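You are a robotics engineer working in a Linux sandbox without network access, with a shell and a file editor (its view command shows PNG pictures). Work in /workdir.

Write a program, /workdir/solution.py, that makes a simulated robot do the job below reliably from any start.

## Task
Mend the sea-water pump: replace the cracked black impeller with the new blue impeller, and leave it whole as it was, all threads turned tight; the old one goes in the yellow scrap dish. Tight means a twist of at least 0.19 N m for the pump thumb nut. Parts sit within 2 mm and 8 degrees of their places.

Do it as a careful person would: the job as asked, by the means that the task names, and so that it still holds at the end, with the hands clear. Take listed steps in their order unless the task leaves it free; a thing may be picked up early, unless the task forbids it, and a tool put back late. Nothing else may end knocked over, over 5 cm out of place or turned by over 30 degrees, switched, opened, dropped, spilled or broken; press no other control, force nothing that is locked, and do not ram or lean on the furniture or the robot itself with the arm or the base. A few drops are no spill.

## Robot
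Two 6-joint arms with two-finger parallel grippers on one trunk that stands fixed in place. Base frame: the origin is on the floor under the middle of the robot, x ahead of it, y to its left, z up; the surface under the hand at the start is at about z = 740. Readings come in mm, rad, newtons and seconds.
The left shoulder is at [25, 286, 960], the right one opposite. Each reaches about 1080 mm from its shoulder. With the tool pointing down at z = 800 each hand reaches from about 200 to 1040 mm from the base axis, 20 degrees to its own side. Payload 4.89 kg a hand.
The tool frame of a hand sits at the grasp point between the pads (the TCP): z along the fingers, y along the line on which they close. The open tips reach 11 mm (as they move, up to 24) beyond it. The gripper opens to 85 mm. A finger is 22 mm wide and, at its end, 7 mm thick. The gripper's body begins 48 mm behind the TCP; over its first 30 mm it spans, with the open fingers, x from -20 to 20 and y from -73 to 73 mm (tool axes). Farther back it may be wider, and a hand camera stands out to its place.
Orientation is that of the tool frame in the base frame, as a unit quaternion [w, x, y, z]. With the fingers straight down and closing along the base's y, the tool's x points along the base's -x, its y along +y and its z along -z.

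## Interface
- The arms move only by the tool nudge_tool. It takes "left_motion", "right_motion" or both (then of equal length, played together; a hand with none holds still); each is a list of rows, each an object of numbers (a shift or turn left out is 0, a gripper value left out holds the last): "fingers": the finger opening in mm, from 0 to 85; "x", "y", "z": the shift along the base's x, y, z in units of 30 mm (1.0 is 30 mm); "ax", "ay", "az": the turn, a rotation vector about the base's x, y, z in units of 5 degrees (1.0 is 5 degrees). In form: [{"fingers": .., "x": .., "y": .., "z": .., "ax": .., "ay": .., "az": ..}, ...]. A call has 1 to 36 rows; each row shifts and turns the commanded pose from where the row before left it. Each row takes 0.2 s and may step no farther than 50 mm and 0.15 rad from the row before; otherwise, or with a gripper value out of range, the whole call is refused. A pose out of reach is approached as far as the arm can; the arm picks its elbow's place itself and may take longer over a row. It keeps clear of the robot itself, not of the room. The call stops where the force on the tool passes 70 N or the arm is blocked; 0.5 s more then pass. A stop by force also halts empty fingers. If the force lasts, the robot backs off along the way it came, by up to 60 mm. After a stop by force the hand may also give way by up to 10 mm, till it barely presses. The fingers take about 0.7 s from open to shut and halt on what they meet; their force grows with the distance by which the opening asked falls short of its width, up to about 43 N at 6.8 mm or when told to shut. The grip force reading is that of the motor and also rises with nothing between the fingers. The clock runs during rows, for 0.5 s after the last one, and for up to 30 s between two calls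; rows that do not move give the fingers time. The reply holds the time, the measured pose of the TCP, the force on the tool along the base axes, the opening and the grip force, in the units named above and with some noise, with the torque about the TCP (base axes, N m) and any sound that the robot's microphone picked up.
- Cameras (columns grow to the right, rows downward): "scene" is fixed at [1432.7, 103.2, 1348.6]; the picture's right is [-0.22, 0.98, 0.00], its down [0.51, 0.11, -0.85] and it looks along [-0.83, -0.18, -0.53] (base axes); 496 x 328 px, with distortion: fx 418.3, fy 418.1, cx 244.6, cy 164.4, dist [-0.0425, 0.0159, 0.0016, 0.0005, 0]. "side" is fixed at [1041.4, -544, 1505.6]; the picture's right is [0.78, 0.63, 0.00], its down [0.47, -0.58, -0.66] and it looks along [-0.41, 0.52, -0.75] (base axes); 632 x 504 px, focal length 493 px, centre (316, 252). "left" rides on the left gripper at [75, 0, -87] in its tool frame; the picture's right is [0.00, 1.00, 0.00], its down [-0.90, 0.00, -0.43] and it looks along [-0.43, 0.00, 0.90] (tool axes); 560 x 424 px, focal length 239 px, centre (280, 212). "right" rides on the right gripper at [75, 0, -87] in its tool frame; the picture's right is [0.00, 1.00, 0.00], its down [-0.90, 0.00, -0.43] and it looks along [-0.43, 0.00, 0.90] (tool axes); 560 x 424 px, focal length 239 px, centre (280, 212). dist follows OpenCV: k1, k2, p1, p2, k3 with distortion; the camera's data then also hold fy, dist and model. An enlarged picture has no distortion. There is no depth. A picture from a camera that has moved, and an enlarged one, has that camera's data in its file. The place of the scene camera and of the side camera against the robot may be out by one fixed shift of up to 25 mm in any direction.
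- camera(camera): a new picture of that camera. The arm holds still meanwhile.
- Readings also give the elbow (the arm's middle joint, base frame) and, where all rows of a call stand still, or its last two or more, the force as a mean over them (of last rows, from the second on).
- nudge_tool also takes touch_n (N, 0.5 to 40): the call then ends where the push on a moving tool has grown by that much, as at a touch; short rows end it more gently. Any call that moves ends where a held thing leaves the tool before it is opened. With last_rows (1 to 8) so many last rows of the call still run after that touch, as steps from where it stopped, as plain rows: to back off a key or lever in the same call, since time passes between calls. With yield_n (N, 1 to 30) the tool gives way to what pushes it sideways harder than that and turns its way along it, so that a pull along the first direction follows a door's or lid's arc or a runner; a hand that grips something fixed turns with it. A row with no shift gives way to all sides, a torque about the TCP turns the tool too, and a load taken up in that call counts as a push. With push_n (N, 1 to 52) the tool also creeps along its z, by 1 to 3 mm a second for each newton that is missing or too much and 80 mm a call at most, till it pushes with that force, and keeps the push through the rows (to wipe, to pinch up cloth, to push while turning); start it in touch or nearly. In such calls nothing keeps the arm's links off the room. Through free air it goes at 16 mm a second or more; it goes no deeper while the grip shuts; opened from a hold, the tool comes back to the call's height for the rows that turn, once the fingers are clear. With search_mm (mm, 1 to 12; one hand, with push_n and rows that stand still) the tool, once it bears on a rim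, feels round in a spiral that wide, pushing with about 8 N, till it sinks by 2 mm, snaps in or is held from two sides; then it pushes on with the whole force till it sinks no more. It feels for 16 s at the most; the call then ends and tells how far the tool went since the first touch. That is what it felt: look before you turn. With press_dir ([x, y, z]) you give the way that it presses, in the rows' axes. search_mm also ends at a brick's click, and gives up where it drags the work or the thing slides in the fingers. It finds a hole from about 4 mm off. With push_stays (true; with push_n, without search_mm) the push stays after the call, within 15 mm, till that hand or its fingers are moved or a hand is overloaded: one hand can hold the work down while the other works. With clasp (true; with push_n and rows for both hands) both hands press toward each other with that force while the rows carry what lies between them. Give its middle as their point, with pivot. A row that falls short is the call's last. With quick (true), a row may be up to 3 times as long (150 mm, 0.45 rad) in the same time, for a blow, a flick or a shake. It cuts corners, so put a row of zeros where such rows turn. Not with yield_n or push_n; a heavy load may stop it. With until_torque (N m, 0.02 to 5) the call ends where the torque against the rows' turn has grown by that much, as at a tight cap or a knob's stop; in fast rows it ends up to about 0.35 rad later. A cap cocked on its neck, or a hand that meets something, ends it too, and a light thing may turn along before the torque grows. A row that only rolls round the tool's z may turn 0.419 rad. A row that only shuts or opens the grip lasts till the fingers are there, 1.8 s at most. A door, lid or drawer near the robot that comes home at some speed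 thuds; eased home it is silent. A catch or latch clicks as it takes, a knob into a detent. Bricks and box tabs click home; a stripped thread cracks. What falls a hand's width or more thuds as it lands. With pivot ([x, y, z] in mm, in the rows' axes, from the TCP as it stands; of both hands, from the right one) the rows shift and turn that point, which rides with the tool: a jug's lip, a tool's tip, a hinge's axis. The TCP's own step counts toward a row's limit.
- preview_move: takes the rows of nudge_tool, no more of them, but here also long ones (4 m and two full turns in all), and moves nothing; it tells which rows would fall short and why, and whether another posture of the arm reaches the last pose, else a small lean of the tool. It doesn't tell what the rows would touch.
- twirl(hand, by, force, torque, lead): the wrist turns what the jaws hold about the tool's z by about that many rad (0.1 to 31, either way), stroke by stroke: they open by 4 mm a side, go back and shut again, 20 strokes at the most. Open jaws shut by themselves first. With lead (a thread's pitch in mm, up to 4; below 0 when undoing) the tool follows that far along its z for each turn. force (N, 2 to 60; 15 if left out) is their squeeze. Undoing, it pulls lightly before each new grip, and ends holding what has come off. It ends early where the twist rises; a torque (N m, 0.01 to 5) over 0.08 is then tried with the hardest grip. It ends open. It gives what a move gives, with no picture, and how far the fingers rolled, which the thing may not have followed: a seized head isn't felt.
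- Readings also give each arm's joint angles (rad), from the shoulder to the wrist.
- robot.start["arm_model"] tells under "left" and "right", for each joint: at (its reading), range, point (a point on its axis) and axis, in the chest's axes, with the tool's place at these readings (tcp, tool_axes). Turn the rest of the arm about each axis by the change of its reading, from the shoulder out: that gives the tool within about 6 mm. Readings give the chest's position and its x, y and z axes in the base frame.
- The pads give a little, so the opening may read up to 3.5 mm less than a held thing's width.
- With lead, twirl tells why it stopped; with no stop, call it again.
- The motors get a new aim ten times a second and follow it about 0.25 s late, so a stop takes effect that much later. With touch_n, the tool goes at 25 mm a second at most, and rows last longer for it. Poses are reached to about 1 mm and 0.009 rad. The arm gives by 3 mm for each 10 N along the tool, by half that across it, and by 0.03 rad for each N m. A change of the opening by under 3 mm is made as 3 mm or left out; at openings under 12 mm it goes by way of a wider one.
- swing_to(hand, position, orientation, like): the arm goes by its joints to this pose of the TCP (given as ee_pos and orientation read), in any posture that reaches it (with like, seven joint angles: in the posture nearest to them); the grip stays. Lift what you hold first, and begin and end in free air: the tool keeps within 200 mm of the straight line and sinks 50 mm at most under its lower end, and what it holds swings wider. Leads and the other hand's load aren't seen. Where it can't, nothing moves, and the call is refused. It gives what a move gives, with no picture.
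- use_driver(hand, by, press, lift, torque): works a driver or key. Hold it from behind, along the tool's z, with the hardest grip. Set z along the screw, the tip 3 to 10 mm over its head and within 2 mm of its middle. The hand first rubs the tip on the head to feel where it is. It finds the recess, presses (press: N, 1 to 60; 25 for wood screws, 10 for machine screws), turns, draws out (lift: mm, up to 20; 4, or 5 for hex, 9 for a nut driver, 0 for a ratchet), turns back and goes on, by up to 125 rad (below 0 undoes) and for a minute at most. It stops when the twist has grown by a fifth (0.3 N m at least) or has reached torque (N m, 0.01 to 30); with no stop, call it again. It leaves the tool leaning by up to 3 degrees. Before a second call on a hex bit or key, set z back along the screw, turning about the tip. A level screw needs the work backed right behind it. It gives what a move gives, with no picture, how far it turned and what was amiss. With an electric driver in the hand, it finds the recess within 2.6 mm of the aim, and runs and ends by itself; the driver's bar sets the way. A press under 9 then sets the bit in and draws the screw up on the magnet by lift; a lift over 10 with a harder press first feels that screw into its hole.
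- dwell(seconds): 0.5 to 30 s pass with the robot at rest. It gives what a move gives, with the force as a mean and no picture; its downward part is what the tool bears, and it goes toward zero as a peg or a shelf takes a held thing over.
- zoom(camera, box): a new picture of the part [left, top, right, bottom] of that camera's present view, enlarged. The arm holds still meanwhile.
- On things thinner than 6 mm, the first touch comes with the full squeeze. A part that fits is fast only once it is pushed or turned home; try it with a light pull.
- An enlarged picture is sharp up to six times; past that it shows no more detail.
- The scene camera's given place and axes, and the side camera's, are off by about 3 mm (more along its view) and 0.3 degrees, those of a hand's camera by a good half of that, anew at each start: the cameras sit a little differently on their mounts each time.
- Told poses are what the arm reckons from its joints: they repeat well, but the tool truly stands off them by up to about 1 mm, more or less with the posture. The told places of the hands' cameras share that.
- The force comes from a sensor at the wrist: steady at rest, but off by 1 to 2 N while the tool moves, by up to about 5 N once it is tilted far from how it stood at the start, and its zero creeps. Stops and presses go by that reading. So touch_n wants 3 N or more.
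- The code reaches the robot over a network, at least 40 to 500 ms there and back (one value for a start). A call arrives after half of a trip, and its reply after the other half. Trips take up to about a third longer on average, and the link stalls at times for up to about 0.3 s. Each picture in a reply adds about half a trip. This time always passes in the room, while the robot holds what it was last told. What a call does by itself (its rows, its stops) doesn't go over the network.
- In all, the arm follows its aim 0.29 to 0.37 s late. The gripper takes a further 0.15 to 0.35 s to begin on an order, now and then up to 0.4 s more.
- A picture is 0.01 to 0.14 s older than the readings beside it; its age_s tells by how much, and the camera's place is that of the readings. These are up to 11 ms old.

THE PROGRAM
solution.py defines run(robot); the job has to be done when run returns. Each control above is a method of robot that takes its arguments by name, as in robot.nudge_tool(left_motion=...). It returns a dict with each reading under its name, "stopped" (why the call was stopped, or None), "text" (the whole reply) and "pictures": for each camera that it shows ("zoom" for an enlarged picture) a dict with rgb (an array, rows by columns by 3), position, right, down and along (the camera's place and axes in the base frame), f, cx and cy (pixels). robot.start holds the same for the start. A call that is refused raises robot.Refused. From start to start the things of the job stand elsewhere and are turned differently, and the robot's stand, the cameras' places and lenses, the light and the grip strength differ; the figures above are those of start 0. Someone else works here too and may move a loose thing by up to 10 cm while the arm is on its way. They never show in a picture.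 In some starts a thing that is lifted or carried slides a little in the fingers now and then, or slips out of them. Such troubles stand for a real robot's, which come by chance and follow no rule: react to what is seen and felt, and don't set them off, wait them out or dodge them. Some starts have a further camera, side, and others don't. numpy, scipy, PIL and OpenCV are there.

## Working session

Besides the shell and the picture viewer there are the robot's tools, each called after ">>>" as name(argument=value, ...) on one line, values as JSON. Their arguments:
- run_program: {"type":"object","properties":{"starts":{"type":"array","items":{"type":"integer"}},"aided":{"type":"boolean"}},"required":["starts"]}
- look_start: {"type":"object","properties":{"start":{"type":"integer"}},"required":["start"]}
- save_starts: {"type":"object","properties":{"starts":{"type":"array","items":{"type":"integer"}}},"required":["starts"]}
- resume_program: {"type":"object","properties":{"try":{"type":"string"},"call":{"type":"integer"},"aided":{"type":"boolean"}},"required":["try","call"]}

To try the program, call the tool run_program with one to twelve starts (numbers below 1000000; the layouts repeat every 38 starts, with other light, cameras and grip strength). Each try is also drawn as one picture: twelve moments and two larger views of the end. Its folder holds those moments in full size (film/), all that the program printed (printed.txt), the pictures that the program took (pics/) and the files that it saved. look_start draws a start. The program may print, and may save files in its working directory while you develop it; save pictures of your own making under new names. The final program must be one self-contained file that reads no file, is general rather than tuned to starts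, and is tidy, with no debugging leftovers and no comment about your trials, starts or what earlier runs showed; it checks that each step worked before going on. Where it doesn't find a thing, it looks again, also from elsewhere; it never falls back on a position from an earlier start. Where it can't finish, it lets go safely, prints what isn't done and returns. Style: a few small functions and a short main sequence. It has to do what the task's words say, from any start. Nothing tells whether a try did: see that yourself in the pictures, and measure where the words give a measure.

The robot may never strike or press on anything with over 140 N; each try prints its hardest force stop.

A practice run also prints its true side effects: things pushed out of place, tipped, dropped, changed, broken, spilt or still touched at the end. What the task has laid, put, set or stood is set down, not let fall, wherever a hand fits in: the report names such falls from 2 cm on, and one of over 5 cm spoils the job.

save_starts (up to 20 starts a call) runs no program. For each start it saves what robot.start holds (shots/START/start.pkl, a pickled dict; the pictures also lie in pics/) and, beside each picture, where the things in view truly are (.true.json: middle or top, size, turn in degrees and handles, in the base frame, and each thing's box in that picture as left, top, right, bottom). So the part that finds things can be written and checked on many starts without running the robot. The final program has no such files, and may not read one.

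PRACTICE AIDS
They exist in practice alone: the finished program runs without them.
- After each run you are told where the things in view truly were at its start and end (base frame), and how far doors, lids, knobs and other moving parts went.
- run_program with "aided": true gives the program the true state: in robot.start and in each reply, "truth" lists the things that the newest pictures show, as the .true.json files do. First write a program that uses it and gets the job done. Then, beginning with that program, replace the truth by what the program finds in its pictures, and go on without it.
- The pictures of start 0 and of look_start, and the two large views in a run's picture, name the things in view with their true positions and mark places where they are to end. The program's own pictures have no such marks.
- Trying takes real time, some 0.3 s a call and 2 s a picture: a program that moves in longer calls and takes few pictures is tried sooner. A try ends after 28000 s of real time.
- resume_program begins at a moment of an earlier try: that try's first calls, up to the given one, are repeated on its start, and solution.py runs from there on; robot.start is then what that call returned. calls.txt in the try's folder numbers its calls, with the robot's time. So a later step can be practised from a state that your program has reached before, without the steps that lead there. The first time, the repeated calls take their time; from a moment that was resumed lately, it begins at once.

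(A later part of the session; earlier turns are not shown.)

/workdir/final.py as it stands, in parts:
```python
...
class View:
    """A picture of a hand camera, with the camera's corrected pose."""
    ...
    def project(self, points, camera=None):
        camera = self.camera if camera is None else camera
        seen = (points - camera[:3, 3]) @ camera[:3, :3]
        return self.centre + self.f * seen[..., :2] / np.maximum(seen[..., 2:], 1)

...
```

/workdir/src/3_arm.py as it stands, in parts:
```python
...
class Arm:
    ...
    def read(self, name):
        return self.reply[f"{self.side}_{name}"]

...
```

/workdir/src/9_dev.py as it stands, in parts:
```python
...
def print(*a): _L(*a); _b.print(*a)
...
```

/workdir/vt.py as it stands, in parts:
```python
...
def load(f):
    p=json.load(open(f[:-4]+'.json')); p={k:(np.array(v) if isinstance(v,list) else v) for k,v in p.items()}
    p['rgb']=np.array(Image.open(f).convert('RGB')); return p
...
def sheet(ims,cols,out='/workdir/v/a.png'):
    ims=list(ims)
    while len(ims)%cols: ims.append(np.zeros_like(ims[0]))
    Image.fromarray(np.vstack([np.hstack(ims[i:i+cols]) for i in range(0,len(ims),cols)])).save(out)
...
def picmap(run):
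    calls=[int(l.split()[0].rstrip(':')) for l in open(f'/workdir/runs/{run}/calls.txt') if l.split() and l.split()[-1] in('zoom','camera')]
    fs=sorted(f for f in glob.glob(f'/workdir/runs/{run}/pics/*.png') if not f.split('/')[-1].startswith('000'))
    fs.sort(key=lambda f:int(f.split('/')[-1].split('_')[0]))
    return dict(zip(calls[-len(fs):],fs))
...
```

View /workdir/v/a.png

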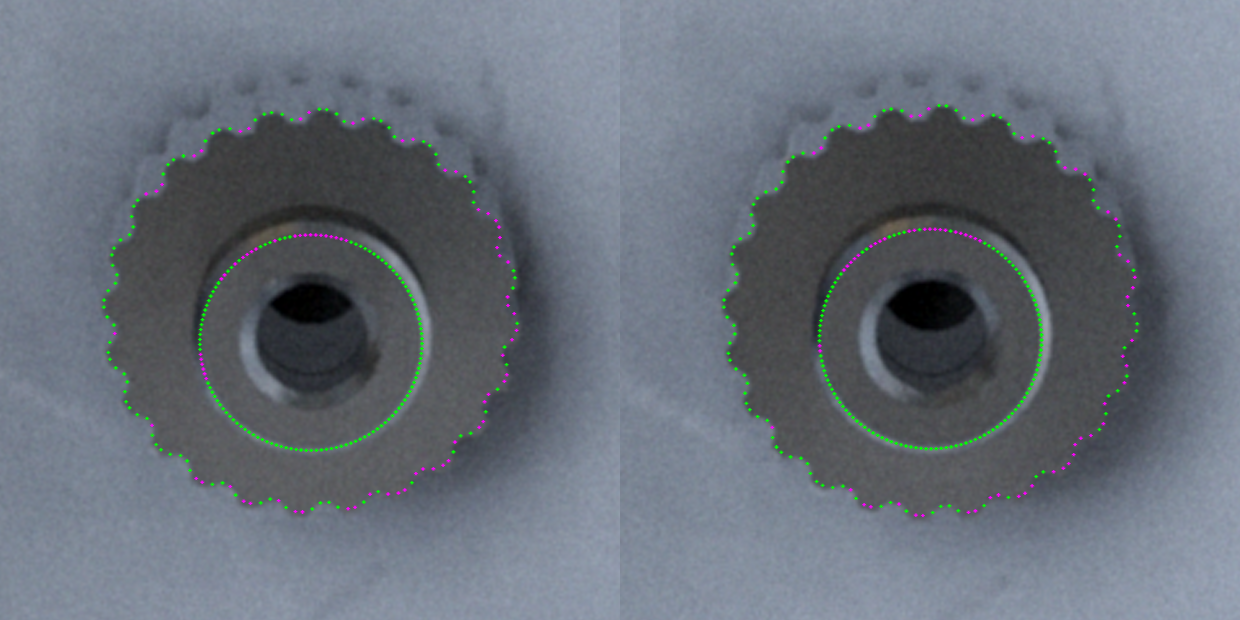

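```bash
cd /workdir && python3 - <<'EOF'
import pickle,numpy as np
s=pickle.load(open('shots/0/start.pkl','rb'))
for h in('left','right'):
    m=s['arm_model'][h]; print(h,{k:np.round(v,2).tolist() for k,v in m.items() if k in('at','range','point','axis','tcp')})
EOF
ls runs/023_start14/pics/*.png | wc -l
cat > g15.py <<'EOF'
exec(open('vt.py').read())
pm=picmap('023_start14'); v=View(load(pm[350]),np.eye(4)); c=v.project(np.array([444,-189,762.]))
im=v.rgb[int(c[1])-30:int(c[1])+30,int(c[0])-30:int(c[0])+30].astype(np.uint8)
sheet([cv2.resize(im,(424,424),interpolation=cv2.INTER_CUBIC),cv2.resize(v.rgb.astype(np.uint8),(560,424))][:2],2) if 0 else Image.fromarray(np.hstack([cv2.resize(im,(424,424),interpolation=cv2.INTER_CUBIC),v.rgb.astype(np.uint8)])).save('v/a.png')
EOF
python3 g15.py
```

```text
left {'at': [0.25, 0.1, 0.0, 1.62, 1.71, 1.57, 0.25], 'range': [[-2.97, 2.97], [-1.66, 1.95], [0.0, 0.0], [0.03, 2.86], [-1.15, 4.76], [-2.97, 2.97], [-3.05, 3.05]], 'point': [[60.0, 420.0, 0.0], [25.2, 286.5, 0.0], [25.2, 286.5, 0.0], [97.8, 402.9, 423.0], [473.3, 305.1, 367.7], [441.3, 182.2, 367.7], [538.1, 157.0, 267.8]], 'axis': [[0.0, 0.0, -1.0], [0.25, 0.97, 0.0], [0.0, 0.0, 0.0], [0.25, 0.97, 0.0], [-0.25, -0.97, 0.0], [0.97, -0.25, 0.0], [-0.0, 0.0, 1.0]], 'tcp': [538.2, 157.0, 125.7]}
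right {'at': [-0.07, 0.01, 0.0, 1.78, 1.79, 1.57, -0.07], 'range': [[-2.97, 2.97], [-1.66, 1.95], [0.0, 0.0], [0.03, 2.86], [-1.15, 4.76], [-2.97, 2.97], [-3.05, 3.05]], 'point': [[60.0, -420.0, 0.0], [69.2, -282.3, 0.0], [69.2, -282.3, 0.0], [63.9, -413.2, 425.0], [445.6, -438.7, 339.4], [454.1, -312.0, 339.4], [553.9, -318.7, 239.4]], 'axis': [[0.0, 0.0, 1.0], [0.07, 1.0, 0.0], [0.0, 0.0, 0.0], [0.07, 1.0, 0.0], [-0.07, -1.0, 0.0], [-1.0, 0.07, -0.0], [0.0, -0.0, -1.0]], 'tcp': [553.9, -318.8, 97.4]}
77
```

View /workdir/v/a.png

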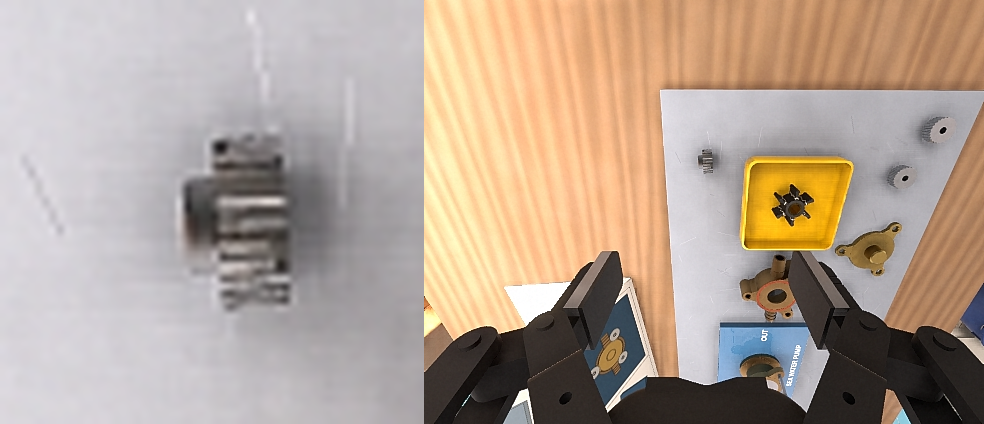

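```bash
cd /workdir && wc -l src/*.py && cat build.sh && cat src/1_parts.py src/2_vision.py
```

```text
  136 src/1_parts.py
  135 src/2_vision.py
  130 src/3_arm.py
  504 src/4_job.py
   93 src/9_dev.py
  998 total
cd /workdir; cat src/1_parts.py src/2_vision.py src/3_arm.py src/4_job.py > final.py
if [ "$1" = final ]; then cp final.py solution.py; else cat final.py src/9_dev.py $1 > solution.py; fi
python3 -m py_compile solution.py && wc -l final.py
"""Replace the impeller of the sea-water pump.

One arm takes off the thumb nuts, the cover and the chamber, swaps the impeller
and builds the pump up again. Things are found by fitting their outlines to the
pictures of that arm's hand camera. Lengths are in mm and angles in degrees,
unless said otherwise; a pose is a 4 x 4 matrix in the base frame.
"""
from dataclasses import dataclass, field, replace
from itertools import chain

import cv2
import numpy as np
from scipy.optimize import least_squares
from scipy.spatial.distance import cdist
from scipy.spatial.transform import Rotation


class Trouble(Exception):
    """A step did not work."""


# ---------------------------------------------------------------- geometry

def pose(x=0.0, y=0.0, z=0.0, yaw=0.0):
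    return moved([x, y, z, 0, 0, yaw])


def moved(step):
    """The pose for a shift and a rotation vector."""
    out = np.eye(4)
    out[:3, :3] = Rotation.from_rotvec(step[3:], degrees=True).as_matrix()
    out[:3, 3] = step[:3]
    return out


def place(frame, points):
    return np.asarray(points) @ frame[:3, :3].T + frame[:3, 3]


def yaw_of(frame):
    return np.degrees(np.arctan2(frame[1, 0], frame[0, 0]))


def tilt_of(frame):
    return np.degrees(np.arccos(min(1.0, frame[2, 2])))


def wrap(angle, period=360.0):
    return (angle + period / 2) % period - period / 2


def turned_like(at, yaw, period):
    """The pose turned by whole periods till it is nearest to this yaw."""
    return at @ pose(yaw=period * round(wrap(yaw - yaw_of(at)) / period))


def upright(at, z):
    """The pose stood upright, at this height."""
    return pose(*at[:2, 3], z, yaw_of(at))


def apart(a, b):
    """The level distance between two poses."""
    return np.linalg.norm(a[:2, 3] - b[:2, 3])


# ---------------------------------------------------------------- the parts
# An outline is an array of level edge points: x, y, z and the normal's x, y.

def arc(radius, z, x=0.0, span=(0, 360), step=0.8):
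    count = max(2, int(np.radians(span[1] - span[0]) * radius / step))
    a = np.radians(span[0] + (np.arange(count) + 0.5) * (span[1] - span[0]) / count)
    return np.c_[x + radius * np.cos(a), radius * np.sin(a), np.full(count, z), np.cos(a), np.sin(a)]


def line(start, end, z, step=0.8):
    run = np.subtract(end, start, dtype=float)
    count = max(1, round(np.linalg.norm(run) / step))
    points = start + (np.arange(count)[:, None] + 0.5) / count * run
    normal = np.array([run[1], -run[0]]) / np.linalg.norm(run)
    return np.c_[points, np.full(count, z), np.tile(normal, (count, 1))]


def around(copies, *edges, first=0.0):
    """The edges, repeated evenly round the z axis."""
    edges = np.vstack(edges)
    turns = [pose(yaw=first + 360 * k / copies) for k in range(copies)]
    return np.vstack([np.c_[place(t, edges[:, :3]), edges[:, 3:] @ t[:2, :2].T] for t in turns])


@dataclass(eq=False)
class Part:
    """A kind of thing. Its origin is the middle of its foot."""
    name: str
    outline: np.ndarray
    face: float                 # the height of the face that shows most of the outline
    period: float               # the turn after which it looks the same
    radius: float
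    colour: tuple               # a ring on that face, and the least and most share of blue on it
    hold: np.ndarray = None     # the hand's pose on it
    fingers: tuple = None       # the opening to go round it, the one asked to hold it, and its width
    keyed: bool = False         # whether it has to go back turned just as it was
    soft: bool = False

    @property
    def turn(self):
        """The turn after which it fits the same."""
        return 360 if self.keyed else self.period


NUT = Part("thumb nut", np.vstack([
    arc(3.3, 15, step=0.3),
    around(24, line((11.66, 0), (12.36, 1.05), 15, 0.6), line((12.36, -1.05), (11.66, 0), 15, 0.6),
           arc(12.41, 15, span=(5.5, 9.5)))]),
    15, 15, 13, (8, 0.25, 0.42), pose(z=27.5), (35, 17, 24.4))
COVER = Part("cover", np.vstack([
    arc(9, 18.85), arc(10.5, 17.35),
    around(3, arc(8, 4.4, 39, (-100, 100)), arc(4.47, 5, 39), arc(3.4, 3.9, 39),
           arc(27.85, 5, span=(20, 100)), first=30)]),
    5, 120, 47, (22, 0, 0.29), pose(z=33), (33, 13, 20.8), keyed=True)
CHAMBER = Part("chamber", np.vstack([
    arc(12.9, 25.4, step=1.2), arc(24.95, 25.9, step=2), arc(26.8, 25.9, step=1.2),
    around(3, arc(8, 25.3, 39, (-100, 100)), arc(4.4, 26, 39), arc(3.4, 24.75, 39),
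           arc(28.5, 25.2, span=(20, 100), step=2), first=30)]),
    26, 120, 57, (19, 0, 0.29), pose(0, -9.4, 24.5), (85, 60, 75.6), keyed=True)
VANES = np.vstack([
    arc(7.73, 22),
    around(6, arc(10.54, 22, span=(11, 49)), arc(2.2, 22, 19.88, (-120, 120), 0.6),
           line((11, -1.5), (17.5, -1.5), 22), line((17.5, 1.5), (11, 1.5), 22))])
OLD_IMPELLER = Part("old impeller", VANES, 22, 60, 22, (9.1, 0, 0.42), pose(z=28.5, yaw=90), (52, 36, 44.1))
NEW_IMPELLER = Part("new impeller", VANES, 22, 60, 22, (9.1, 0.42, 1), pose(z=28, yaw=90), (52, 39, 44.1), soft=True)
PLATE = Part("pump", around(2, line((94.5, -68), (94.5, 68), 12, 3), line((93, 69.4), (-93, 69.4), 12, 3)),
             12, 180, 118, (62, 0.39, 1))
DISH = Part("scrap dish", around(4, line((55, -42), (55, 42), 25, 2), line((52, -42), (52, 42), 25, 2)),
            25, 90, 75, (30, 0, 0.23))


# ---------------------------------------------------------------- vision

class View:
    """A picture of a hand camera, with the camera's corrected pose."""

    def __init__(self, picture, mount):
        self.rgb = picture["rgb"].astype(np.float32)
        self.f = picture["f"]
        self.centre = np.array([picture["cx"], picture["cy"]]) - 0.5
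        self.told = np.eye(4)
        self.told[:3] = np.column_stack([picture[k] for k in ("right", "down", "along", "position")])
        self.camera = self.told @ mount
        self.slopes, self.grain = slopes(self.rgb)

    def project(self, points, camera=None):
        camera = self.camera if camera is None else camera
        seen = (points - camera[:3, 3]) @ camera[:3, :3]
        return self.centre + self.f * seen[..., :2] / np.maximum(seen[..., 2:], 1)

    def top_view(self, centre, z, half, pixel):
        """The level square round centre as seen from above (rows: y, columns: x), and its points."""
        steps = np.arange(-half, half + pixel / 2, pixel)
        points = np.stack(np.broadcast_arrays(centre[0] + steps, centre[1] + steps[:, None], z), -1)
        shrink = pixel * self.f / np.linalg.norm(self.camera[:3, 3] - [*centre[:2], z])
        smooth = cv2.GaussianBlur(self.rgb, (0, 0), 0.4 * shrink) if shrink > 1 else self.rgb
        return sample(smooth, self.project(points), np.nan), points


def sample(image, pixels, outside=0.0):
    return cv2.remap(image, pixels.astype(np.float32), None, cv2.INTER_LINEAR, borderValue=(outside,) * 4)


def slopes(rgb):
    """The colour gradients along columns and rows, and the size of those that are only grain."""
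    smooth = cv2.GaussianBlur(np.sqrt(rgb + 10), (0, 0), 1.0)
    gx, gy = (cv2.Sobel(smooth, cv2.CV_32F, dx, 1 - dx, scale=1 / 8) for dx in (1, 0))
    grain = np.nanpercentile(np.sqrt((gx ** 2 + gy ** 2).sum(-1)), 30)
    return (np.nan_to_num(gx), np.nan_to_num(gy)), max(grain, 0.01)


def candidates(view, part, z, centre, radius, count):
    """The poses, with the foot at z and within radius of centre, where the part's face matches best."""
    pixel = max(part.radius / 60, min(radius / 100, part.radius / 14), 0.4)
    face = part.outline[abs(part.outline[:, 2] - part.face) < 1.5]
    half = int(np.abs(face[:, :2]).max() * 1.42 / pixel) + 2
    top, points = view.top_view(centre, z + part.face, radius + half * pixel, pixel)
    if np.isnan(top).mean() > 0.98:
        return []
    (gx, gy), grain = slopes(top)
    power = (gx ** 2 + gy ** 2).sum(-1) + (4 * grain) ** 2
    directions = np.dstack([(gx ** 2 - gy ** 2).sum(-1) / power, 2 * (gx * gy).sum(-1) / power])
    yaws = np.arange(0, part.period, np.degrees(2 * pixel / part.radius))
    scores = []
    for yaw in yaws:
        edges = around(1, face, first=yaw)
        columns, rows = np.round(edges[:, :2] / pixel).astype(int).T + half
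        stencil = np.zeros((2 * half + 1, 2 * half + 1, 2), np.float32)
        nx, ny = edges[:, 3:].T
        np.add.at(stencil, (rows, columns), np.c_[nx ** 2 - ny ** 2, 2 * nx * ny])
        scores.append(cv2.matchTemplate(directions, stencil, cv2.TM_CCORR))
    best, turn = np.max(scores, 0), yaws[np.argmax(scores, 0)]
    points = points[half:-half, half:-half]
    found = []
    for _ in range(count):
        peak = np.unravel_index(best.argmax(), best.shape)
        found.append(pose(*points[peak][:2], z, turn[peak]))
        best[np.linalg.norm(points - points[peak], axis=-1) < 3 * pixel + 1] = -np.inf
    return found


def edges_near(view, part, at, reach):
    """For each outline point: its normal in the picture, the nearest edge along it, and that edge's weight."""
    points = part.outline[:, :3]
    pixels = view.project(place(at, points))
    along = view.project(place(at, points + part.outline[:, [4, 3, 2]] * [-0.1, 0.1, 0])) - pixels
    along /= np.linalg.norm(along, axis=1, keepdims=True)
    normal = along[:, ::-1] * [1, -1]
    steps = np.arange(-np.ceil(2 * reach) - 1, np.ceil(2 * reach) + 2) / 2
    gx, gy = (sample(g, pixels[:, None] + steps[:, None] * normal[:, None]) for g in view.slopes)
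    across, lengthwise = (np.linalg.norm(gx * d[:, :1, None] + gy * d[:, 1:, None], axis=-1) for d in (normal, along))
    before, here, after = across[:, :-2], across[:, 1:-1], across[:, 2:]
    clear = np.maximum(here - 1.5 * lengthwise[:, 1:-1], 0) * (here >= before) * (here > after)
    weight = clear ** 2 / (clear ** 2 + (2.5 * view.grain) ** 2)
    peak = np.arange(len(points)), (weight * clear ** 0.3 * np.exp(-(steps[1:-1] / reach) ** 2)).argmax(1)
    shift = (before - after)[peak] / np.minimum((before - 2 * here + after)[peak], -1e-9) / 4
    return normal, pixels + (steps[1:-1][peak[1]] + np.clip(shift, -0.3, 0.3))[:, None] * normal, weight[peak]


def fit(view, part, guess, spread):
    """Move the guess till the outline lies on the picture's edges; gives the pose and the share that does.

    spread tells how far the guess may be off in each of its shifts and turns; 0 holds one fixed.
    """
    def pixels(step):
        return view.project(place(guess @ moved(step), part.outline[:, :3]))

    per_mm = view.f / np.linalg.norm(guess[:3, 3] - view.camera[:3, 3])
    step, prior = np.zeros(6), np.diag(1 / np.maximum(spread, 1e-4) ** 2)
    for reach in (max(1.5, part.radius / 25), max(1.1, part.radius / 50), 1.1, 0.8, 0.6, 0.4, 0.4):
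        reach = max(reach * per_mm, 1 + reach)
        normal, edge, weight = edges_near(view, part, guess @ moved(step), reach)
        here = pixels(step)
        rates = np.column_stack([((pixels(step + 0.01 * unit) - here) * normal).sum(1) / 0.01 for unit in np.eye(6)])
        start, gap = step, ((edge - here) * normal).sum(1)
        for _ in range(6):
            miss = gap - rates @ (step - start)
            trust = weight * 100 / len(gap) / (miss ** 2 + (0.3 * reach) ** 2)
            step = step + np.linalg.solve(rates.T * trust @ rates + prior, rates.T @ (trust * miss) - prior @ step)
    at = guess @ moved(step)
    _, edge, weight = edges_near(view, part, at, reach)
    return at, float(np.mean(weight * (np.linalg.norm(edge - pixels(step), axis=1) < 0.6 * reach)))


def blue_share(rgb):
    return rgb[..., 2] / (rgb.sum(-1) + 1)


def has_colour(view, part, at):
    ring, least, most = part.colour
    shares = blue_share(sample(view.rgb, view.project(place(at, arc(ring, part.face)[:, :3]))[None], np.nan))
    return np.mean((shares >= least) & (shares <= most)) > 0.4


LEVEL = (3, 3, 0, 0, 0, 5)
UPRIGHT = (3, 3, 3, 0, 0, 5)
GRIPPED = (2, 2, 1, 1.5, 1.5, 3)


def match(view, part, levels, centre, radius, spread=LEVEL):
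    """The best fit of the part, standing at one of the levels near centre, and the share of it that shows."""
    fits = [fit(view, part, guess, spread) for z in levels for guess in candidates(view, part, z, centre, radius, 4)]
    fits = [(at, share) for at, share in fits if has_colour(view, part, at)]
    return max(fits, key=lambda found: found[1], default=(None, 0.0))
```

```bash
cd /workdir && cat src/3_arm.py
```

```text
# ---------------------------------------------------------------- the arm

FLIP = moved([0, 0, 0, 0, 180, 0])      # from the tool's frame to the hand's, whose z points up
WRIST_RANGE = 160                       # either way
WRIST_OFFSET = 133                      # of the hand from the plane of its arm, inwards
FINEST = np.array([1.15] * 3 + [0.52] * 3)      # the smallest shifts and turns that the arm makes


def roll(angle, step=23.5):
    """Rows that turn the hand about its axis; above 0 is the way that undoes a nut."""
    count = int(np.ceil(abs(angle) / step))
    return [{"az": float(angle / count / 5)} for _ in range(count)]


def gap(start, end):
    """The shift and the rotation vector from one pose to another, in the base's axes."""
    turn = Rotation.from_matrix(end[:3, :3] @ start[:3, :3].T)
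    return np.r_[end[:3, 3] - start[:3, 3], turn.as_rotvec(degrees=True)]


def shifted(at, step):
    """The pose after a shift and a turn on the spot, in the base's axes."""
    out = moved(step) @ at
    out[:3, 3] = at[:3, 3] + step[:3]
    return out


def finger_tips(hand, opening):
    """Points along the middles of the two finger tips."""
    return place(hand, [[x, side * (opening / 2 + 4), -23] for x in range(-11, 12, 2) for side in (-1, 1)])


class Arm:
    """One arm, used with the fingers pointing down."""
    KEYS = ("x", "y", "z", "ax", "ay", "az")
    UNITS = np.array([30, 30, 30, 5, 5, 5])

    def __init__(self, robot, side):
        self.robot, self.side = robot, side
        self.reply = dict(robot.start)
        self.base = np.array(robot.start["arm_model"][side]["point"][0][:2])
        self.aim = self.hand            # the commanded pose
        self.dropped = False            # whether what it held has slipped out
        self.mount = np.eye(4)          # the correction to the camera's told pose
        self.whole = View(robot.start["pictures"][side], self.mount)
        self.camera = np.linalg.inv(self.hand) @ self.whole.told

    def read(self, name):
        return self.reply[f"{self.side}_{name}"]

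    @property
    def hand(self):
        tool = pose(*self.read("ee_pos"))
        tool[:3, :3] = Rotation.from_quat(np.roll(self.read("orientation"), -1)).as_matrix()
        return tool @ FLIP

    def distance(self, points):
        return np.linalg.norm(np.asarray(points)[..., :2] - self.base, axis=-1)

    def heading(self, at):
        """The hand's yaw at this place with the wrist in the middle of its range."""
        x, y = at[:2, 3] - self.base
        return np.degrees(np.arctan2(y, x) + np.sign(self.base[1]) * np.arcsin(WRIST_OFFSET / np.hypot(x, y)))

    def wrist(self, at):
        return wrap(yaw_of(at) - self.heading(at))

    def play(self, rows, **options):
        """Run the rows; tells whether a touch or a twist that the options ask for stopped them."""
        self.reply.update(self.robot.nudge_tool(**{f"{self.side}_motion": rows}, **options))
        stop = self.reply["stopped"] or ""
        for row in rows:
            self.aim = shifted(self.aim, self.UNITS * [row.get(key, 0) for key in self.KEYS])
        if stop or "out of reach" in self.reply["text"]:
            self.aim = self.hand
        if "left the tool" in stop:
            self.dropped = True
            raise Trouble("a part slipped out of the fingers")
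        if stop and not options:
            raise Trouble("the hand met something on its way")
        return bool(stop)

    def move(self, target, step=45, fingers=None, **options):
        """Go straight to the target, in rows of about this step; a large turn is made first, on the spot."""
        turn = self.heading(target) + self.wrist(target) - self.heading(self.aim) - self.wrist(self.aim)
        rows = roll(turn if abs(turn) > 45 else 0)
        way = gap(self.aim @ pose(yaw=turn if rows else 0), target)
        count = min(int(max(np.linalg.norm(way[:3]) / step, np.linalg.norm(way[3:]) / 8)) + 1, 36 - len(rows))
        rows += [dict(zip(self.KEYS, (way / self.UNITS / count).tolist()))] * count
        if fingers is not None:
            rows[0] = {**rows[0], "fingers": fingers}
        return self.play(rows, **options)

    def trim(self, target):
        """Take note of what the hand is off a target that it went to, so that later moves make up for it."""
        self.aim = shifted(target, np.round(gap(target, self.hand) / FINEST / 1.1) * FINEST)

    def shove(self, target):
        """Go slowly to a target at this height against a drag, making up for what the arm gives; then ease off."""
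        for _ in range(3):
            self.move(pose(*(target - self.hand)[:2, 3]) @ self.aim, 3)
        self.move(pose(*(self.hand - self.aim)[:2, 3]) @ self.aim, 3)

    def rise(self, z, step=45, **options):
        """Go straight up to this height, if the hand is lower."""
        return self.aim[2, 3] < z - 2 and self.move(upright(self.aim, z), step, **options)

    def grip(self, opening):
        self.play([{"fingers": opening}])
        self.dropped = False

    def holds(self, part):
        """Whether the fingers press on something as wide as the part, which gives if it is soft."""
        width = part.fingers[2]
        least = part.fingers[1] - 3 if part.soft else width - 2.5
        return least < self.read("width") < width + 2.5 and self.read("grasp_force") > 0.4

    def look(self, at=None, radius=0.0):
        """A picture of the hand's camera, enlarged to the circle of this radius round a point if one is given."""
        if at is None:
            self.reply.update(self.robot.camera(camera=self.side))
            return View(self.reply["pictures"][self.side], self.mount)
        pixels = self.whole.project(arc(radius, 0)[:, :3] + at, self.hand @ self.camera)
        size = np.array(self.whole.rgb.shape[1::-1])
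        half = size / 2 * np.clip((np.ptp(pixels, axis=0) / size).max(), 1 / 6, 0.95)
        middle = np.clip((pixels.max(0) + pixels.min(0)) / 2, half, size - half)
        self.reply.update(self.robot.zoom(camera=self.side, box=np.r_[middle - half, middle + half].round(1).tolist()))
        return View(self.reply["pictures"]["zoom"], self.mount)
```

```bash
cd /workdir && cat src/4_job.py
```

```text
# ---------------------------------------------------------------- the job

TABLE, MAT, PLATE_TOP, DISH_FLOOR = 740.0, 749.0, 761.0, 753.0
CLEAR = 890.0           # the hand's height at which what it holds clears the pump
REACH = 896.0           # from the arm's base, at that height
STUDS = (150, 270, 30)  # their directions from the pump's axis
STUD_CIRCLE = 39.0
NUT_TURNS = 6.2         # from the start of the thread to the seat, at 1 mm a turn
TWIST = 0.3             # N m; the nuts are turned this tight
SEEN = 0.4              # the share of an outline that has to show
LOOKOUTS = ((-130, 30, 1030), (-290, 0, 1030), (-130, 70, 920), (-130, 0, 920), (-40, 90, 920),
            (-260, 70, 920), (-260, 0, 920), (-20, 0, 960), (-130, 30, 1130))    # x and y are from the pump


@dataclass(eq=False)
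class Item:
    """One loose part of the pump."""
    part: Part
    seat: np.ndarray            # its place, in the pump's frame
    entry: float                # how far over that it first meets the studs or the shaft
    aside: tuple                # where, from the pump, it is best laid down
    on_pump: bool = True
    at: np.ndarray = None       # where it last lay
    spot: np.ndarray = None     # where there is room for it
    held: np.ndarray = None     # its pose in the hand
    bumps: list = field(default_factory=list)       # where the fingers met something beside it

    def hand_for(self, goal, lift=0.0):
        """The upright pose of the hand that holds the item this far over the goal."""
        hand = pose(yaw=yaw_of(goal) - yaw_of(self.held))
        return pose(*goal[:3, 3] + [0, 0, lift] - place(hand, self.held[:3, 3])) @ hand


class Job:
    """The steps of the repair, and what is known of the things."""

    def __init__(self, robot):
        self.arms = [Arm(robot, "right"), Arm(robot, "left")]
        self.pump = None        # its pose: on the mat, under its axis
        self.home = None        # where it stood, if it had to be pulled closer
        self.dish = None
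        self.load = None        # the item that is being carried
        self.nuts = [Item(NUT, pose(yaw=angle) @ pose(STUD_CIRCLE, 0, 77, -angle), 11, (-30, 125)) for angle in STUDS]
        self.cover = Item(COVER, pose(z=72), 16, (-160, 130))
        self.chamber = Item(CHAMBER, pose(z=46), 42, (-170, 20))
        self.old = Item(OLD_IMPELLER, pose(z=46), 22, (-130, 90))
        self.new = Item(NEW_IMPELLER, pose(z=46), 22, (-130, 90), on_pump=False)
        self.items = self.nuts + [self.cover, self.chamber, self.old, self.new]

    # ------------------------------------------------------------ getting about

    def travel(self, target, fingers=85, step=45):
        """Go to the target, crossing at a height that clears the pump; empty fingers open on the way."""
        arm, fingers = self.arm, None if self.load else fingers
        if apart(arm.aim, target) > 3:
            arm.rise(CLEAR, step)
            if target[2, 3] < CLEAR:
                arm.move(upright(target, CLEAR), step, fingers)
        arm.move(target, step, fingers)

    @staticmethod
    def stand_aside(arm):
        arm.rise(1100)
        arm.move(pose(420, arm.base[1] * 1.15, 1100))

    # ------------------------------------------------------------ finding things

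    def sightings(self, part, levels):
        """Look round from one place after another, and give each pose where the part may be."""
        x, y = (750, -40) if self.pump is None else self.pump[:2, 3]
        for dx, dy, z in LOOKOUTS:
            self.travel(pose(x + dx, y + dy, z))
            view = self.arm.look()
            at, share = match(view, part, levels, view.camera[:2, 3] + [0.2 * (z - MAT), 0], z - MAT - 20)
            if share > (1.3 if part is PLATE else 0.7) * SEEN and at[1, 3] > y - 135:     # short of the leaflet
                yield at

    def see(self, part, near, levels, radius, spread):
        """The part's pose in an enlarged picture from where the hand is, or None."""
        view = self.arm.look(place(near, [0, 0, part.face]), part.radius + min(radius, 10))
        at, share = match(view, part, levels, near[:2, 3], radius, spread)
        return at if share > SEEN else None

    def find(self, part, last, levels):
        """The pose of a part that stands on one of the levels: where it last was, or wherever it is now."""
        for guess in chain([] if last is None else [last], self.sightings(part, levels)):
            for _ in range(3):
                self.travel(pose(*guess[:2, 3] + [20, 0], CLEAR), step=30 if self.load else 45)
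                at = self.see(part, guess, levels, 20, LEVEL)
                if at is None:
                    break
                if apart(at, guess) < 4:
                    return turned_like(at, 0 if last is None else yaw_of(last), part.period)
                guess = at
        raise Trouble(f"the {part.name} is not to be found")

    def find_pump(self):
        self.pump = self.find(PLATE, self.pump, [MAT])

    def lift_off_seat(self, item):
        """How far over its seat the item is, if it is on its studs or shaft; else None."""
        if item.on_pump:
            self.find_pump()
            seat = self.pump @ item.seat
            at = self.see(item.part, seat, [seat[2, 3], seat[2, 3] + 6], 6, UPRIGHT)
            if at is not None and apart(at, seat) < 3 and at[2, 3] > seat[2, 3] - 2:
                return at[2, 3] - seat[2, 3]
        return None

    def seated(self, item):
        lift = self.lift_off_seat(item)
        return lift is not None and lift < 2

    def free_mat(self):
        """A map of where the mat round the pump is free, and its points, 3 mm apart."""
        self.travel(pose(*self.pump[:2, 3] + [-170, 30], 1030))
        top, points = self.arm.look().top_view(self.pump[:2, 3], MAT, 360, 3)
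        away = np.linalg.norm(points - self.pump[:3, 3], axis=-1)
        mat = np.nanmedian(top[(away > 120) & (away < 140)], axis=0)
        free = (np.abs(blue_share(top) - blue_share(mat)) < 0.05) & (top.sum(-1) > 0.4 * mat.sum())
        free = cv2.medianBlur(free.astype(np.uint8), 3)
        for nut in self.nuts:       # these are as grey as the mat
            if nut.at is not None and not nut.on_pump:
                free[np.linalg.norm(points - nut.at[:3, 3], axis=-1) < NUT.radius] = 0
        return free, points

    def free_spot(self, item):
        """A spot on the mat for the item, away from the leaflet, that leaves room for the larger ones to come."""
        free, points = self.free_mat()
        offset = (points - self.pump[:3, 3])[..., :2]
        barred = (self.arm.distance(points) > REACH - 20) | (np.linalg.norm(offset, axis=-1) < 120)
        larger = [other for other in (self.chamber, self.cover)
                  if other.spot is None and other.part.radius > item.part.radius]
        for each in larger + [item]:
            room = 3 * cv2.distanceTransform(free, cv2.DIST_L2, 5) - each.part.radius
            bother = np.linalg.norm(offset - each.aside, axis=-1) + 10 * np.maximum(16 - room, 0)
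            bother += 10 * np.maximum(-20 - offset[..., 1], 0) + 1e6 * (barred | (room < 5))
            best = np.unravel_index(bother.argmin(), room.shape)
            free[np.linalg.norm(points - points[best], axis=-1) < each.part.radius + 8] = 0
        if bother[best] > 1e6:
            raise Trouble(f"there is no room to lay down the {item.part.name}")
        return pose(*points[best], yaw_of(self.pump))

    # ------------------------------------------------------------ setting up

    def choose_arm(self):
        """Find the pump, take the nearer arm, and put the other out of the way."""
        self.stand_aside(self.arms[1])
        self.pump = next(self.sightings(PLATE, [MAT]), None)
        if self.pump is None:
            raise Trouble("the pump is not to be found")
        self.pump = turned_like(self.pump, 0, 180)
        self.arms.sort(key=lambda arm: arm.distance(self.pump[:3, 3]))
        if self.arms[0] is not self.arm:
            self.stand_aside(self.arm)

    def see_nuts(self):
        """A picture of the closed pump, and the pixels of the middles of its nuts' tops."""
        view = self.arm.look(place(self.pump, [0, 0, 92]), 62)
        for pump in (self.pump, self.pump @ pose(yaw=180)):
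            seats = [pump @ nut.seat for nut in self.nuts]
            found = [match(view, NUT, [seat[2, 3]], seat[:2, 3], 12, UPRIGHT) for seat in seats]
            if min(share for _, share in found) > SEEN:
                self.pump = pump
                return view, view.project(np.array([place(at, [0, 0, NUT.face]) for at, _ in found]))
        raise Trouble("the thumb nuts are not to be seen")

    def calibrate(self):
        """Work out how the camera sits on the hand, from pictures of the nuts with the wrist turned three ways."""
        self.find_pump()
        sights = []
        for yaw in (100, -100, 0):
            self.travel(pose(*self.pump[:2, 3], CLEAR, yaw))
            sights.append(self.see_nuts())
        tops = np.array([place(nut.seat, [0, 0, NUT.face]) for nut in self.nuts])

        def misses(values):
            nuts = place(self.pump @ pose(*values[6:8], 0, values[8]), tops)
            pixels = [view.project(nuts, view.told @ moved(values[:6])) - seen for view, seen in sights]
            return np.r_[np.ravel(pixels) / 0.4, values[:6] / [2, 2, 2, 0.2, 0.2, 0.2]]

        best = least_squares(misses, np.zeros(9))
        if np.abs(best.fun).max() > 8:
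            raise Trouble("the pictures of the pump do not agree")
        self.arm.mount = moved(best.x[:6])

    def excess(self):
        """How much closer along x the pump has to be for the hand to reach all its nuts."""
        self.find_pump()
        beyond = max(self.arm.distance((self.pump @ nut.seat)[:3, 3]) for nut in self.nuts) - REACH
        return beyond * self.arm.distance(self.pump[:3, 3]) / (self.pump[0, 3] - self.arm.base[0])

    def pull_within_reach(self):
        """Slide the pump a little closer if it is too far, holding it across its nearest nut and its knob."""
        arm, excess = self.arm, self.excess()
        if excess < 4:
            return
        self.home = self.pump if self.home is None else self.home
        angle = min(STUDS, key=lambda stud: np.cos(np.radians(stud + yaw_of(self.pump))))
        hold = turned_like(self.pump @ pose(yaw=angle) @ pose(20.4, 0, 100, 90), 0, 180)
        self.travel(upright(hold, CLEAR), 70)
        if arm.move(hold, 5, touch_n=8):
            raise Trouble("the fingers do not go round the pump")
        arm.grip(50)
        arm.shove(pose(-excess) @ hold)
        arm.grip(70)
        self.pump = pose(-excess) @ self.pump
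        if self.excess() > 6:
            raise Trouble("the pump does not come closer")

    # ------------------------------------------------------------ handling parts

    def best_hold(self, item, at):
        """Of the holds that are alike on the item, the one that leaves the fingers the most room."""
        part, arm = item.part, self.arm
        others = [(other.part, other.at) for other in self.items if other is not item and not other.on_pump]
        things = [place(where, kind.outline[:, :3]) for kind, where in others + [(PLATE, self.pump), (DISH, self.dish)]
                  if where is not None]
        in_the_way = np.vstack(things + item.bumps)[:, :2]

        def merit(hold):
            room = cdist(finger_tips(hold, part.fingers[0])[:, :2], in_the_way).min()
            return min(room, 12) - abs(arm.wrist(hold)) / 100

        turns = np.arange(0, 360, part.turn)
        return max((turned_like(at @ pose(yaw=turn) @ part.hold, arm.heading(at), 180) for turn in turns), key=merit)

    def grasp(self, item, at):
        """Close the fingers on the item where it stands."""
        part, arm = item.part, self.arm
        hold = self.best_hold(item, at)
        self.travel(pose(z=30) @ hold, part.fingers[0])
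        arm.trim(pose(z=30) @ hold)
        if not item.on_pump:
            now = self.see(part, at, [at[2, 3]], 4, LEVEL)
            if now is None or apart(now, at) > 2:
                raise Trouble(f"the {part.name} has moved")
        if arm.move(hold, 5, touch_n=6):
            item.bumps.append(finger_tips(hold, part.fingers[0]))
            raise Trouble(f"the fingers do not go round the {part.name}")
        arm.grip(part.fingers[1])
        at = turned_like(at, yaw_of(hold) - yaw_of(part.hold), part.turn)
        item.held = np.linalg.inv(arm.hand) @ at
        item.held[1, 3] = (np.linalg.inv(hold) @ at)[1, 3]      # the fingers centre it

    def pick_up(self, item):
        """Find the item, on the pump or off it, take it and lift it clear."""
        part, lift = item.part, self.lift_off_seat(item)
        if lift is None:
            item.on_pump = False
            item.at = self.find(part, item.at, [MAT, PLATE_TOP, TABLE])
            self.grasp(item, item.at)
        elif part is NUT:
            self.unscrew(item, lift)
        else:
            self.grasp(item, pose(z=lift) @ self.pump @ item.seat)
        if not self.arm.holds(part):
            raise Trouble(f"the {part.name} is not in the fingers")
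        self.load = item
        self.lift_clear()

    def lift_clear(self):
        """Lift the load: gently, as long as it may be on the studs or the shaft."""
        arm, item = self.arm, self.load
        if item.on_pump and arm.rise(min(arm.aim[2, 3] + item.entry + 3, CLEAR), 5, touch_n=30):
            self.load = None
            raise Trouble(f"the {item.part.name} sticks")
        arm.rise(CLEAR, 25)
        item.on_pump = False

    def lower(self, goal, depth, force):
        """Lower the load onto the goal, or by depth below it, till it bears; gives how far over the goal it is."""
        self.arm.move(self.load.hand_for(goal, -depth), 2, touch_n=force)
        return self.arm.hand[2, 3] - self.load.hand_for(goal)[2, 3]

    def feel_in(self, goal):
        """Let the load feel its way onto its studs; gives how far over the goal it ends."""
        self.arm.play([{}], push_n=8, search_mm=3)
        self.arm.aim = self.arm.hand
        return self.arm.hand[2, 3] - self.load.hand_for(goal)[2, 3]

    def release(self):
        """Open the fingers and take them away upwards."""
        self.arm.grip(self.load.part.fingers[0])
        self.load = None
        self.arm.rise(CLEAR, 20)

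    def set_down(self, goal):
        """Stand the load on a level."""
        arm, item = self.arm, self.load
        goal = turned_like(goal, yaw_of(self.best_hold(item, goal) @ item.held), item.part.turn)
        self.travel(item.hand_for(goal, 35), step=30)
        if arm.move(item.hand_for(goal, 10), 5, touch_n=5):
            item.spot = None
            raise Trouble(f"something is in the way of the {item.part.name}")
        self.lower(goal, 0 if item.part.soft else 10, 4)
        item.at = goal
        self.release()

    def lay_aside(self):
        item = self.load
        if item.spot is None:
            item.spot = self.free_spot(item)
        self.set_down(item.spot)

    def free_hand(self):
        """Begin afresh: lay down what the hand holds, or note where it lost it, and lift the hand clear."""
        arm, item = self.arm, self.load
        if item and arm.dropped:
            item.at = upright(arm.hand @ item.held, MAT)
            item.on_pump = apart(item.at, self.pump) < 80
            self.release()
        elif item:
            self.lift_clear()
            self.lay_aside()
        elif arm.aim[2, 3] < CLEAR - 2:
            arm.grip(min(arm.read("width") + 8, 85))
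            arm.rise(CLEAR, 20)

    def check_hold(self):
        """Measure how the load sits in the fingers."""
        item, hand = self.load, self.arm.hand
        part, guess = item.part, hand @ item.held
        if part.soft:
            squash = (self.arm.read("width") - 0.4) / part.fingers[2]
            part = replace(part, outline=part.outline * [squash, 1, 1, 1, 1], period=180)
        at = self.see(part, guess, [guess[2, 3]], 4, GRIPPED)
        if at is None or apart(at, guess) > 3 or abs(at[2, 3] - guess[2, 3]) > 1.8 or tilt_of(at) > 3:
            raise Trouble(f"the {part.name} has slid in the fingers")
        if part.soft:       # the size at which it shows tells little of its distance
            ray = place(guess, [0, 0, part.face]) - (hand @ self.arm.camera)[:3, 3]
            at[:3, 3] -= ray * (at - guess)[2, 3] / ray[2]
        item.held = np.linalg.inv(hand) @ turned_like(at, yaw_of(guess), part.period)

    def install(self):
        """Put the load on its studs or shaft."""
        arm, item, part = self.arm, self.load, self.load.part
        self.find_pump()
        seat = turned_like(self.pump @ item.seat, arm.heading(self.pump) + yaw_of(item.held), part.turn)
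        self.travel(item.hand_for(seat, item.entry + 12), step=20)
        self.check_hold()
        for lift in (item.entry + 7, item.entry + 3):
            arm.move(item.hand_for(seat, lift))
            arm.trim(item.hand_for(seat, lift))
        item.on_pump = True
        goal = pose(z=NUT_TURNS - 1) @ seat if part is NUT else seat
        left = self.lower(goal, 0 if part.soft else 3, 4)
        if left > 2.5 and part.soft:
            left = self.lower(goal, 0, 15) - item.entry / 3     # it sinks the rest of the way when it is let go
        elif left > 2.5:
            left = self.feel_in(goal)
        if left > 2.5:
            raise Trouble(f"the {part.name} does not go on")
        if part is NUT:
            self.screw_on(seat)
        else:
            self.release()

    # ------------------------------------------------------------ the nuts

    def over_nut(self, seat, wrist):
        """The hand's pose on a nut at which the turning fingers clear the knob."""
        at = pose(*seat[:2, 3], seat[2, 3] + 33)
        return at @ pose(yaw=self.arm.heading(at) + wrist)

    def go_round_nut(self, hold):
        self.travel(pose(z=20) @ hold, 31)
        self.arm.trim(pose(z=20) @ hold)
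        if self.arm.move(hold, 4, touch_n=6):
            raise Trouble("the fingers do not go round the thumb nut")

    def unscrew(self, nut, lift):
        """Turn the nut off, pulling lightly, and end with it in the fingers."""
        arm, seat = self.arm, self.pump @ nut.seat
        hold = self.over_nut(seat, -WRIST_RANGE)
        self.go_round_nut(hold)
        for stroke in range(11):
            unloaded = arm.read("ft_force")[2]
            arm.play([{"fingers": 17}, {"z": 0.08}] + roll(2 * WRIST_RANGE))
            if not arm.holds(NUT):
                break
            if stroke >= NUT_TURNS - lift - 1.5 and arm.read("ft_force")[2] > unloaded - 2.5:
                nut.held = np.linalg.inv(arm.hand) @ pose(*arm.hand[:2, 3], seat[2, 3] + NUT_TURNS + 1, yaw_of(arm.hand))
                if not arm.rise(hold[2, 3] + 8, 1.5, touch_n=5):
                    return
                arm.move(pose(z=2.4) @ self.over_nut(seat, WRIST_RANGE), 3)
            arm.play([{"fingers": 31}, {"z": -0.08}] + roll(-2 * WRIST_RANGE))
        raise Trouble("the thumb nut does not come off")

    def screw_on(self, seat):
        """Run the nut that is held on its stud down to its seat, with a light grip."""
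        arm = self.arm
        turned = arm.wrist(arm.aim) + WRIST_RANGE
        arm.play([{"z": -0.03}] + roll(-turned) + [{"fingers": 31}])
        self.load = None
        while turned < 360 * (NUT_TURNS + 1):
            arm.move(self.over_nut(seat, WRIST_RANGE))
            resists = arm.play([{"fingers": 22}] + roll(-2 * WRIST_RANGE), until_torque=0.13)
            arm.grip(31)
            turned += max(WRIST_RANGE - arm.wrist(arm.aim), 90)
            if resists and turned > 360 * (NUT_TURNS - 0.8):
                break
        arm.rise(CLEAR, 20)

    # ------------------------------------------------------------ the steps

    def take_off(self, item):
        item.spot = self.free_spot(item)
        self.pick_up(item)
        self.lay_aside()
        item.at = self.find(item.part, item.at, [MAT])

    def in_dish(self, item):
        self.dish = self.find(DISH, self.dish, [MAT, TABLE])
        if item.on_pump:
            return False
        floor = pose(z=DISH_FLOOR - MAT) @ self.dish
        view = self.arm.look(floor[:3, 3], DISH.radius)
        return match(view, item.part, [floor[2, 3]], floor[:2, 3], 32)[1] > SEEN

    def scrap(self, item):
        if not self.in_dish(item):
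            self.pick_up(item)
            self.dish = self.find(DISH, self.dish, [MAT, TABLE])
            self.set_down(pose(z=DISH_FLOOR - MAT) @ self.dish)
            if not self.in_dish(item):
                raise Trouble(f"the {item.part.name} is not in the dish")

    def put_on(self, item):
        if not self.seated(item):
            self.pick_up(item)
            self.install()
            if not self.seated(item):
                raise Trouble(f"the {item.part.name} is not on its seat")

    def tighten(self, nut):
        """Turn a nut with the hardest grip till its twist has twice reached what is wanted."""
        arm = self.arm
        self.find_pump()
        seat = self.pump @ nut.seat
        across = yaw_of(self.pump) + np.degrees(np.arctan2(nut.seat[1, 3], nut.seat[0, 3]))
        hold = turned_like(pose(*seat[:2, 3], seat[2, 3] + 29, across), arm.heading(seat), 180) @ pose(yaw=35)
        self.go_round_nut(hold)
        reached = 0
        for _ in range(10):
            arm.grip(0)
            reached += arm.holds(NUT) and arm.play(roll(-70, 3.5), until_torque=TWIST)
            arm.grip(31)
            if reached == 2:
                break
            arm.move(hold)
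        if not self.seated(nut) or reached < 2:
            raise Trouble("the thumb nut is not tight")

    def put_pump_back(self):
        """Push the pump back if it was pulled closer, with the open fingers against the edge of its plate."""
        if self.home is None:
            return
        self.find_pump()
        if self.home[0, 3] - self.pump[0, 3] > 5:
            start, end = self.pump @ pose(-114, 0, 15), self.home @ pose(-106, 0, 15)
            self.travel(pose(z=30) @ start)
            if self.arm.move(start, 5, touch_n=6):
                raise Trouble("the fingers do not go behind the pump")
            self.arm.shove(end)
            self.pump = self.home
            self.find_pump()
        if apart(self.pump, self.home) > 10:
            raise Trouble("the pump is not back in its place")

    def withdraw(self):
        self.travel(pose(*self.arm.aim[:2, 3] - [200, 0], 1030))

    def attempt(self, step, *items):
        """Do a step, beginning it afresh where it goes wrong; tells whether it got done."""
        for _ in range(6):
            try:
                self.free_hand()
                step(*items)
                return True
            except (Trouble, self.arm.robot.Refused) as trouble:
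                print(f"Trouble: {trouble}.")
        return False


def run(robot):
    job = Job(robot)
    casing = job.nuts + [job.cover, job.chamber]
    steps = [("find the pump", job.choose_arm),
             ("measure the pump", job.calibrate),
             ("bring the pump within reach", job.pull_within_reach),
             *((f"take off the {item.part.name}", job.take_off, item) for item in casing),
             ("scrap the old impeller", job.scrap, job.old),
             *((f"put on the {item.part.name}", job.put_on, item) for item in [job.new] + casing[::-1]),
             *(("tighten the thumb nut", job.tighten, nut) for nut in job.nuts),
             ("put the pump back", job.put_pump_back),
             ("see that the old impeller is in the dish", job.scrap, job.old)]
    while steps and job.attempt(*steps[0][1:]):
        del steps[0]
    job.attempt(job.withdraw)
    print("Not done: " + ", ".join(step[0] for step in steps) + "." if steps else "The pump is mended.")
```

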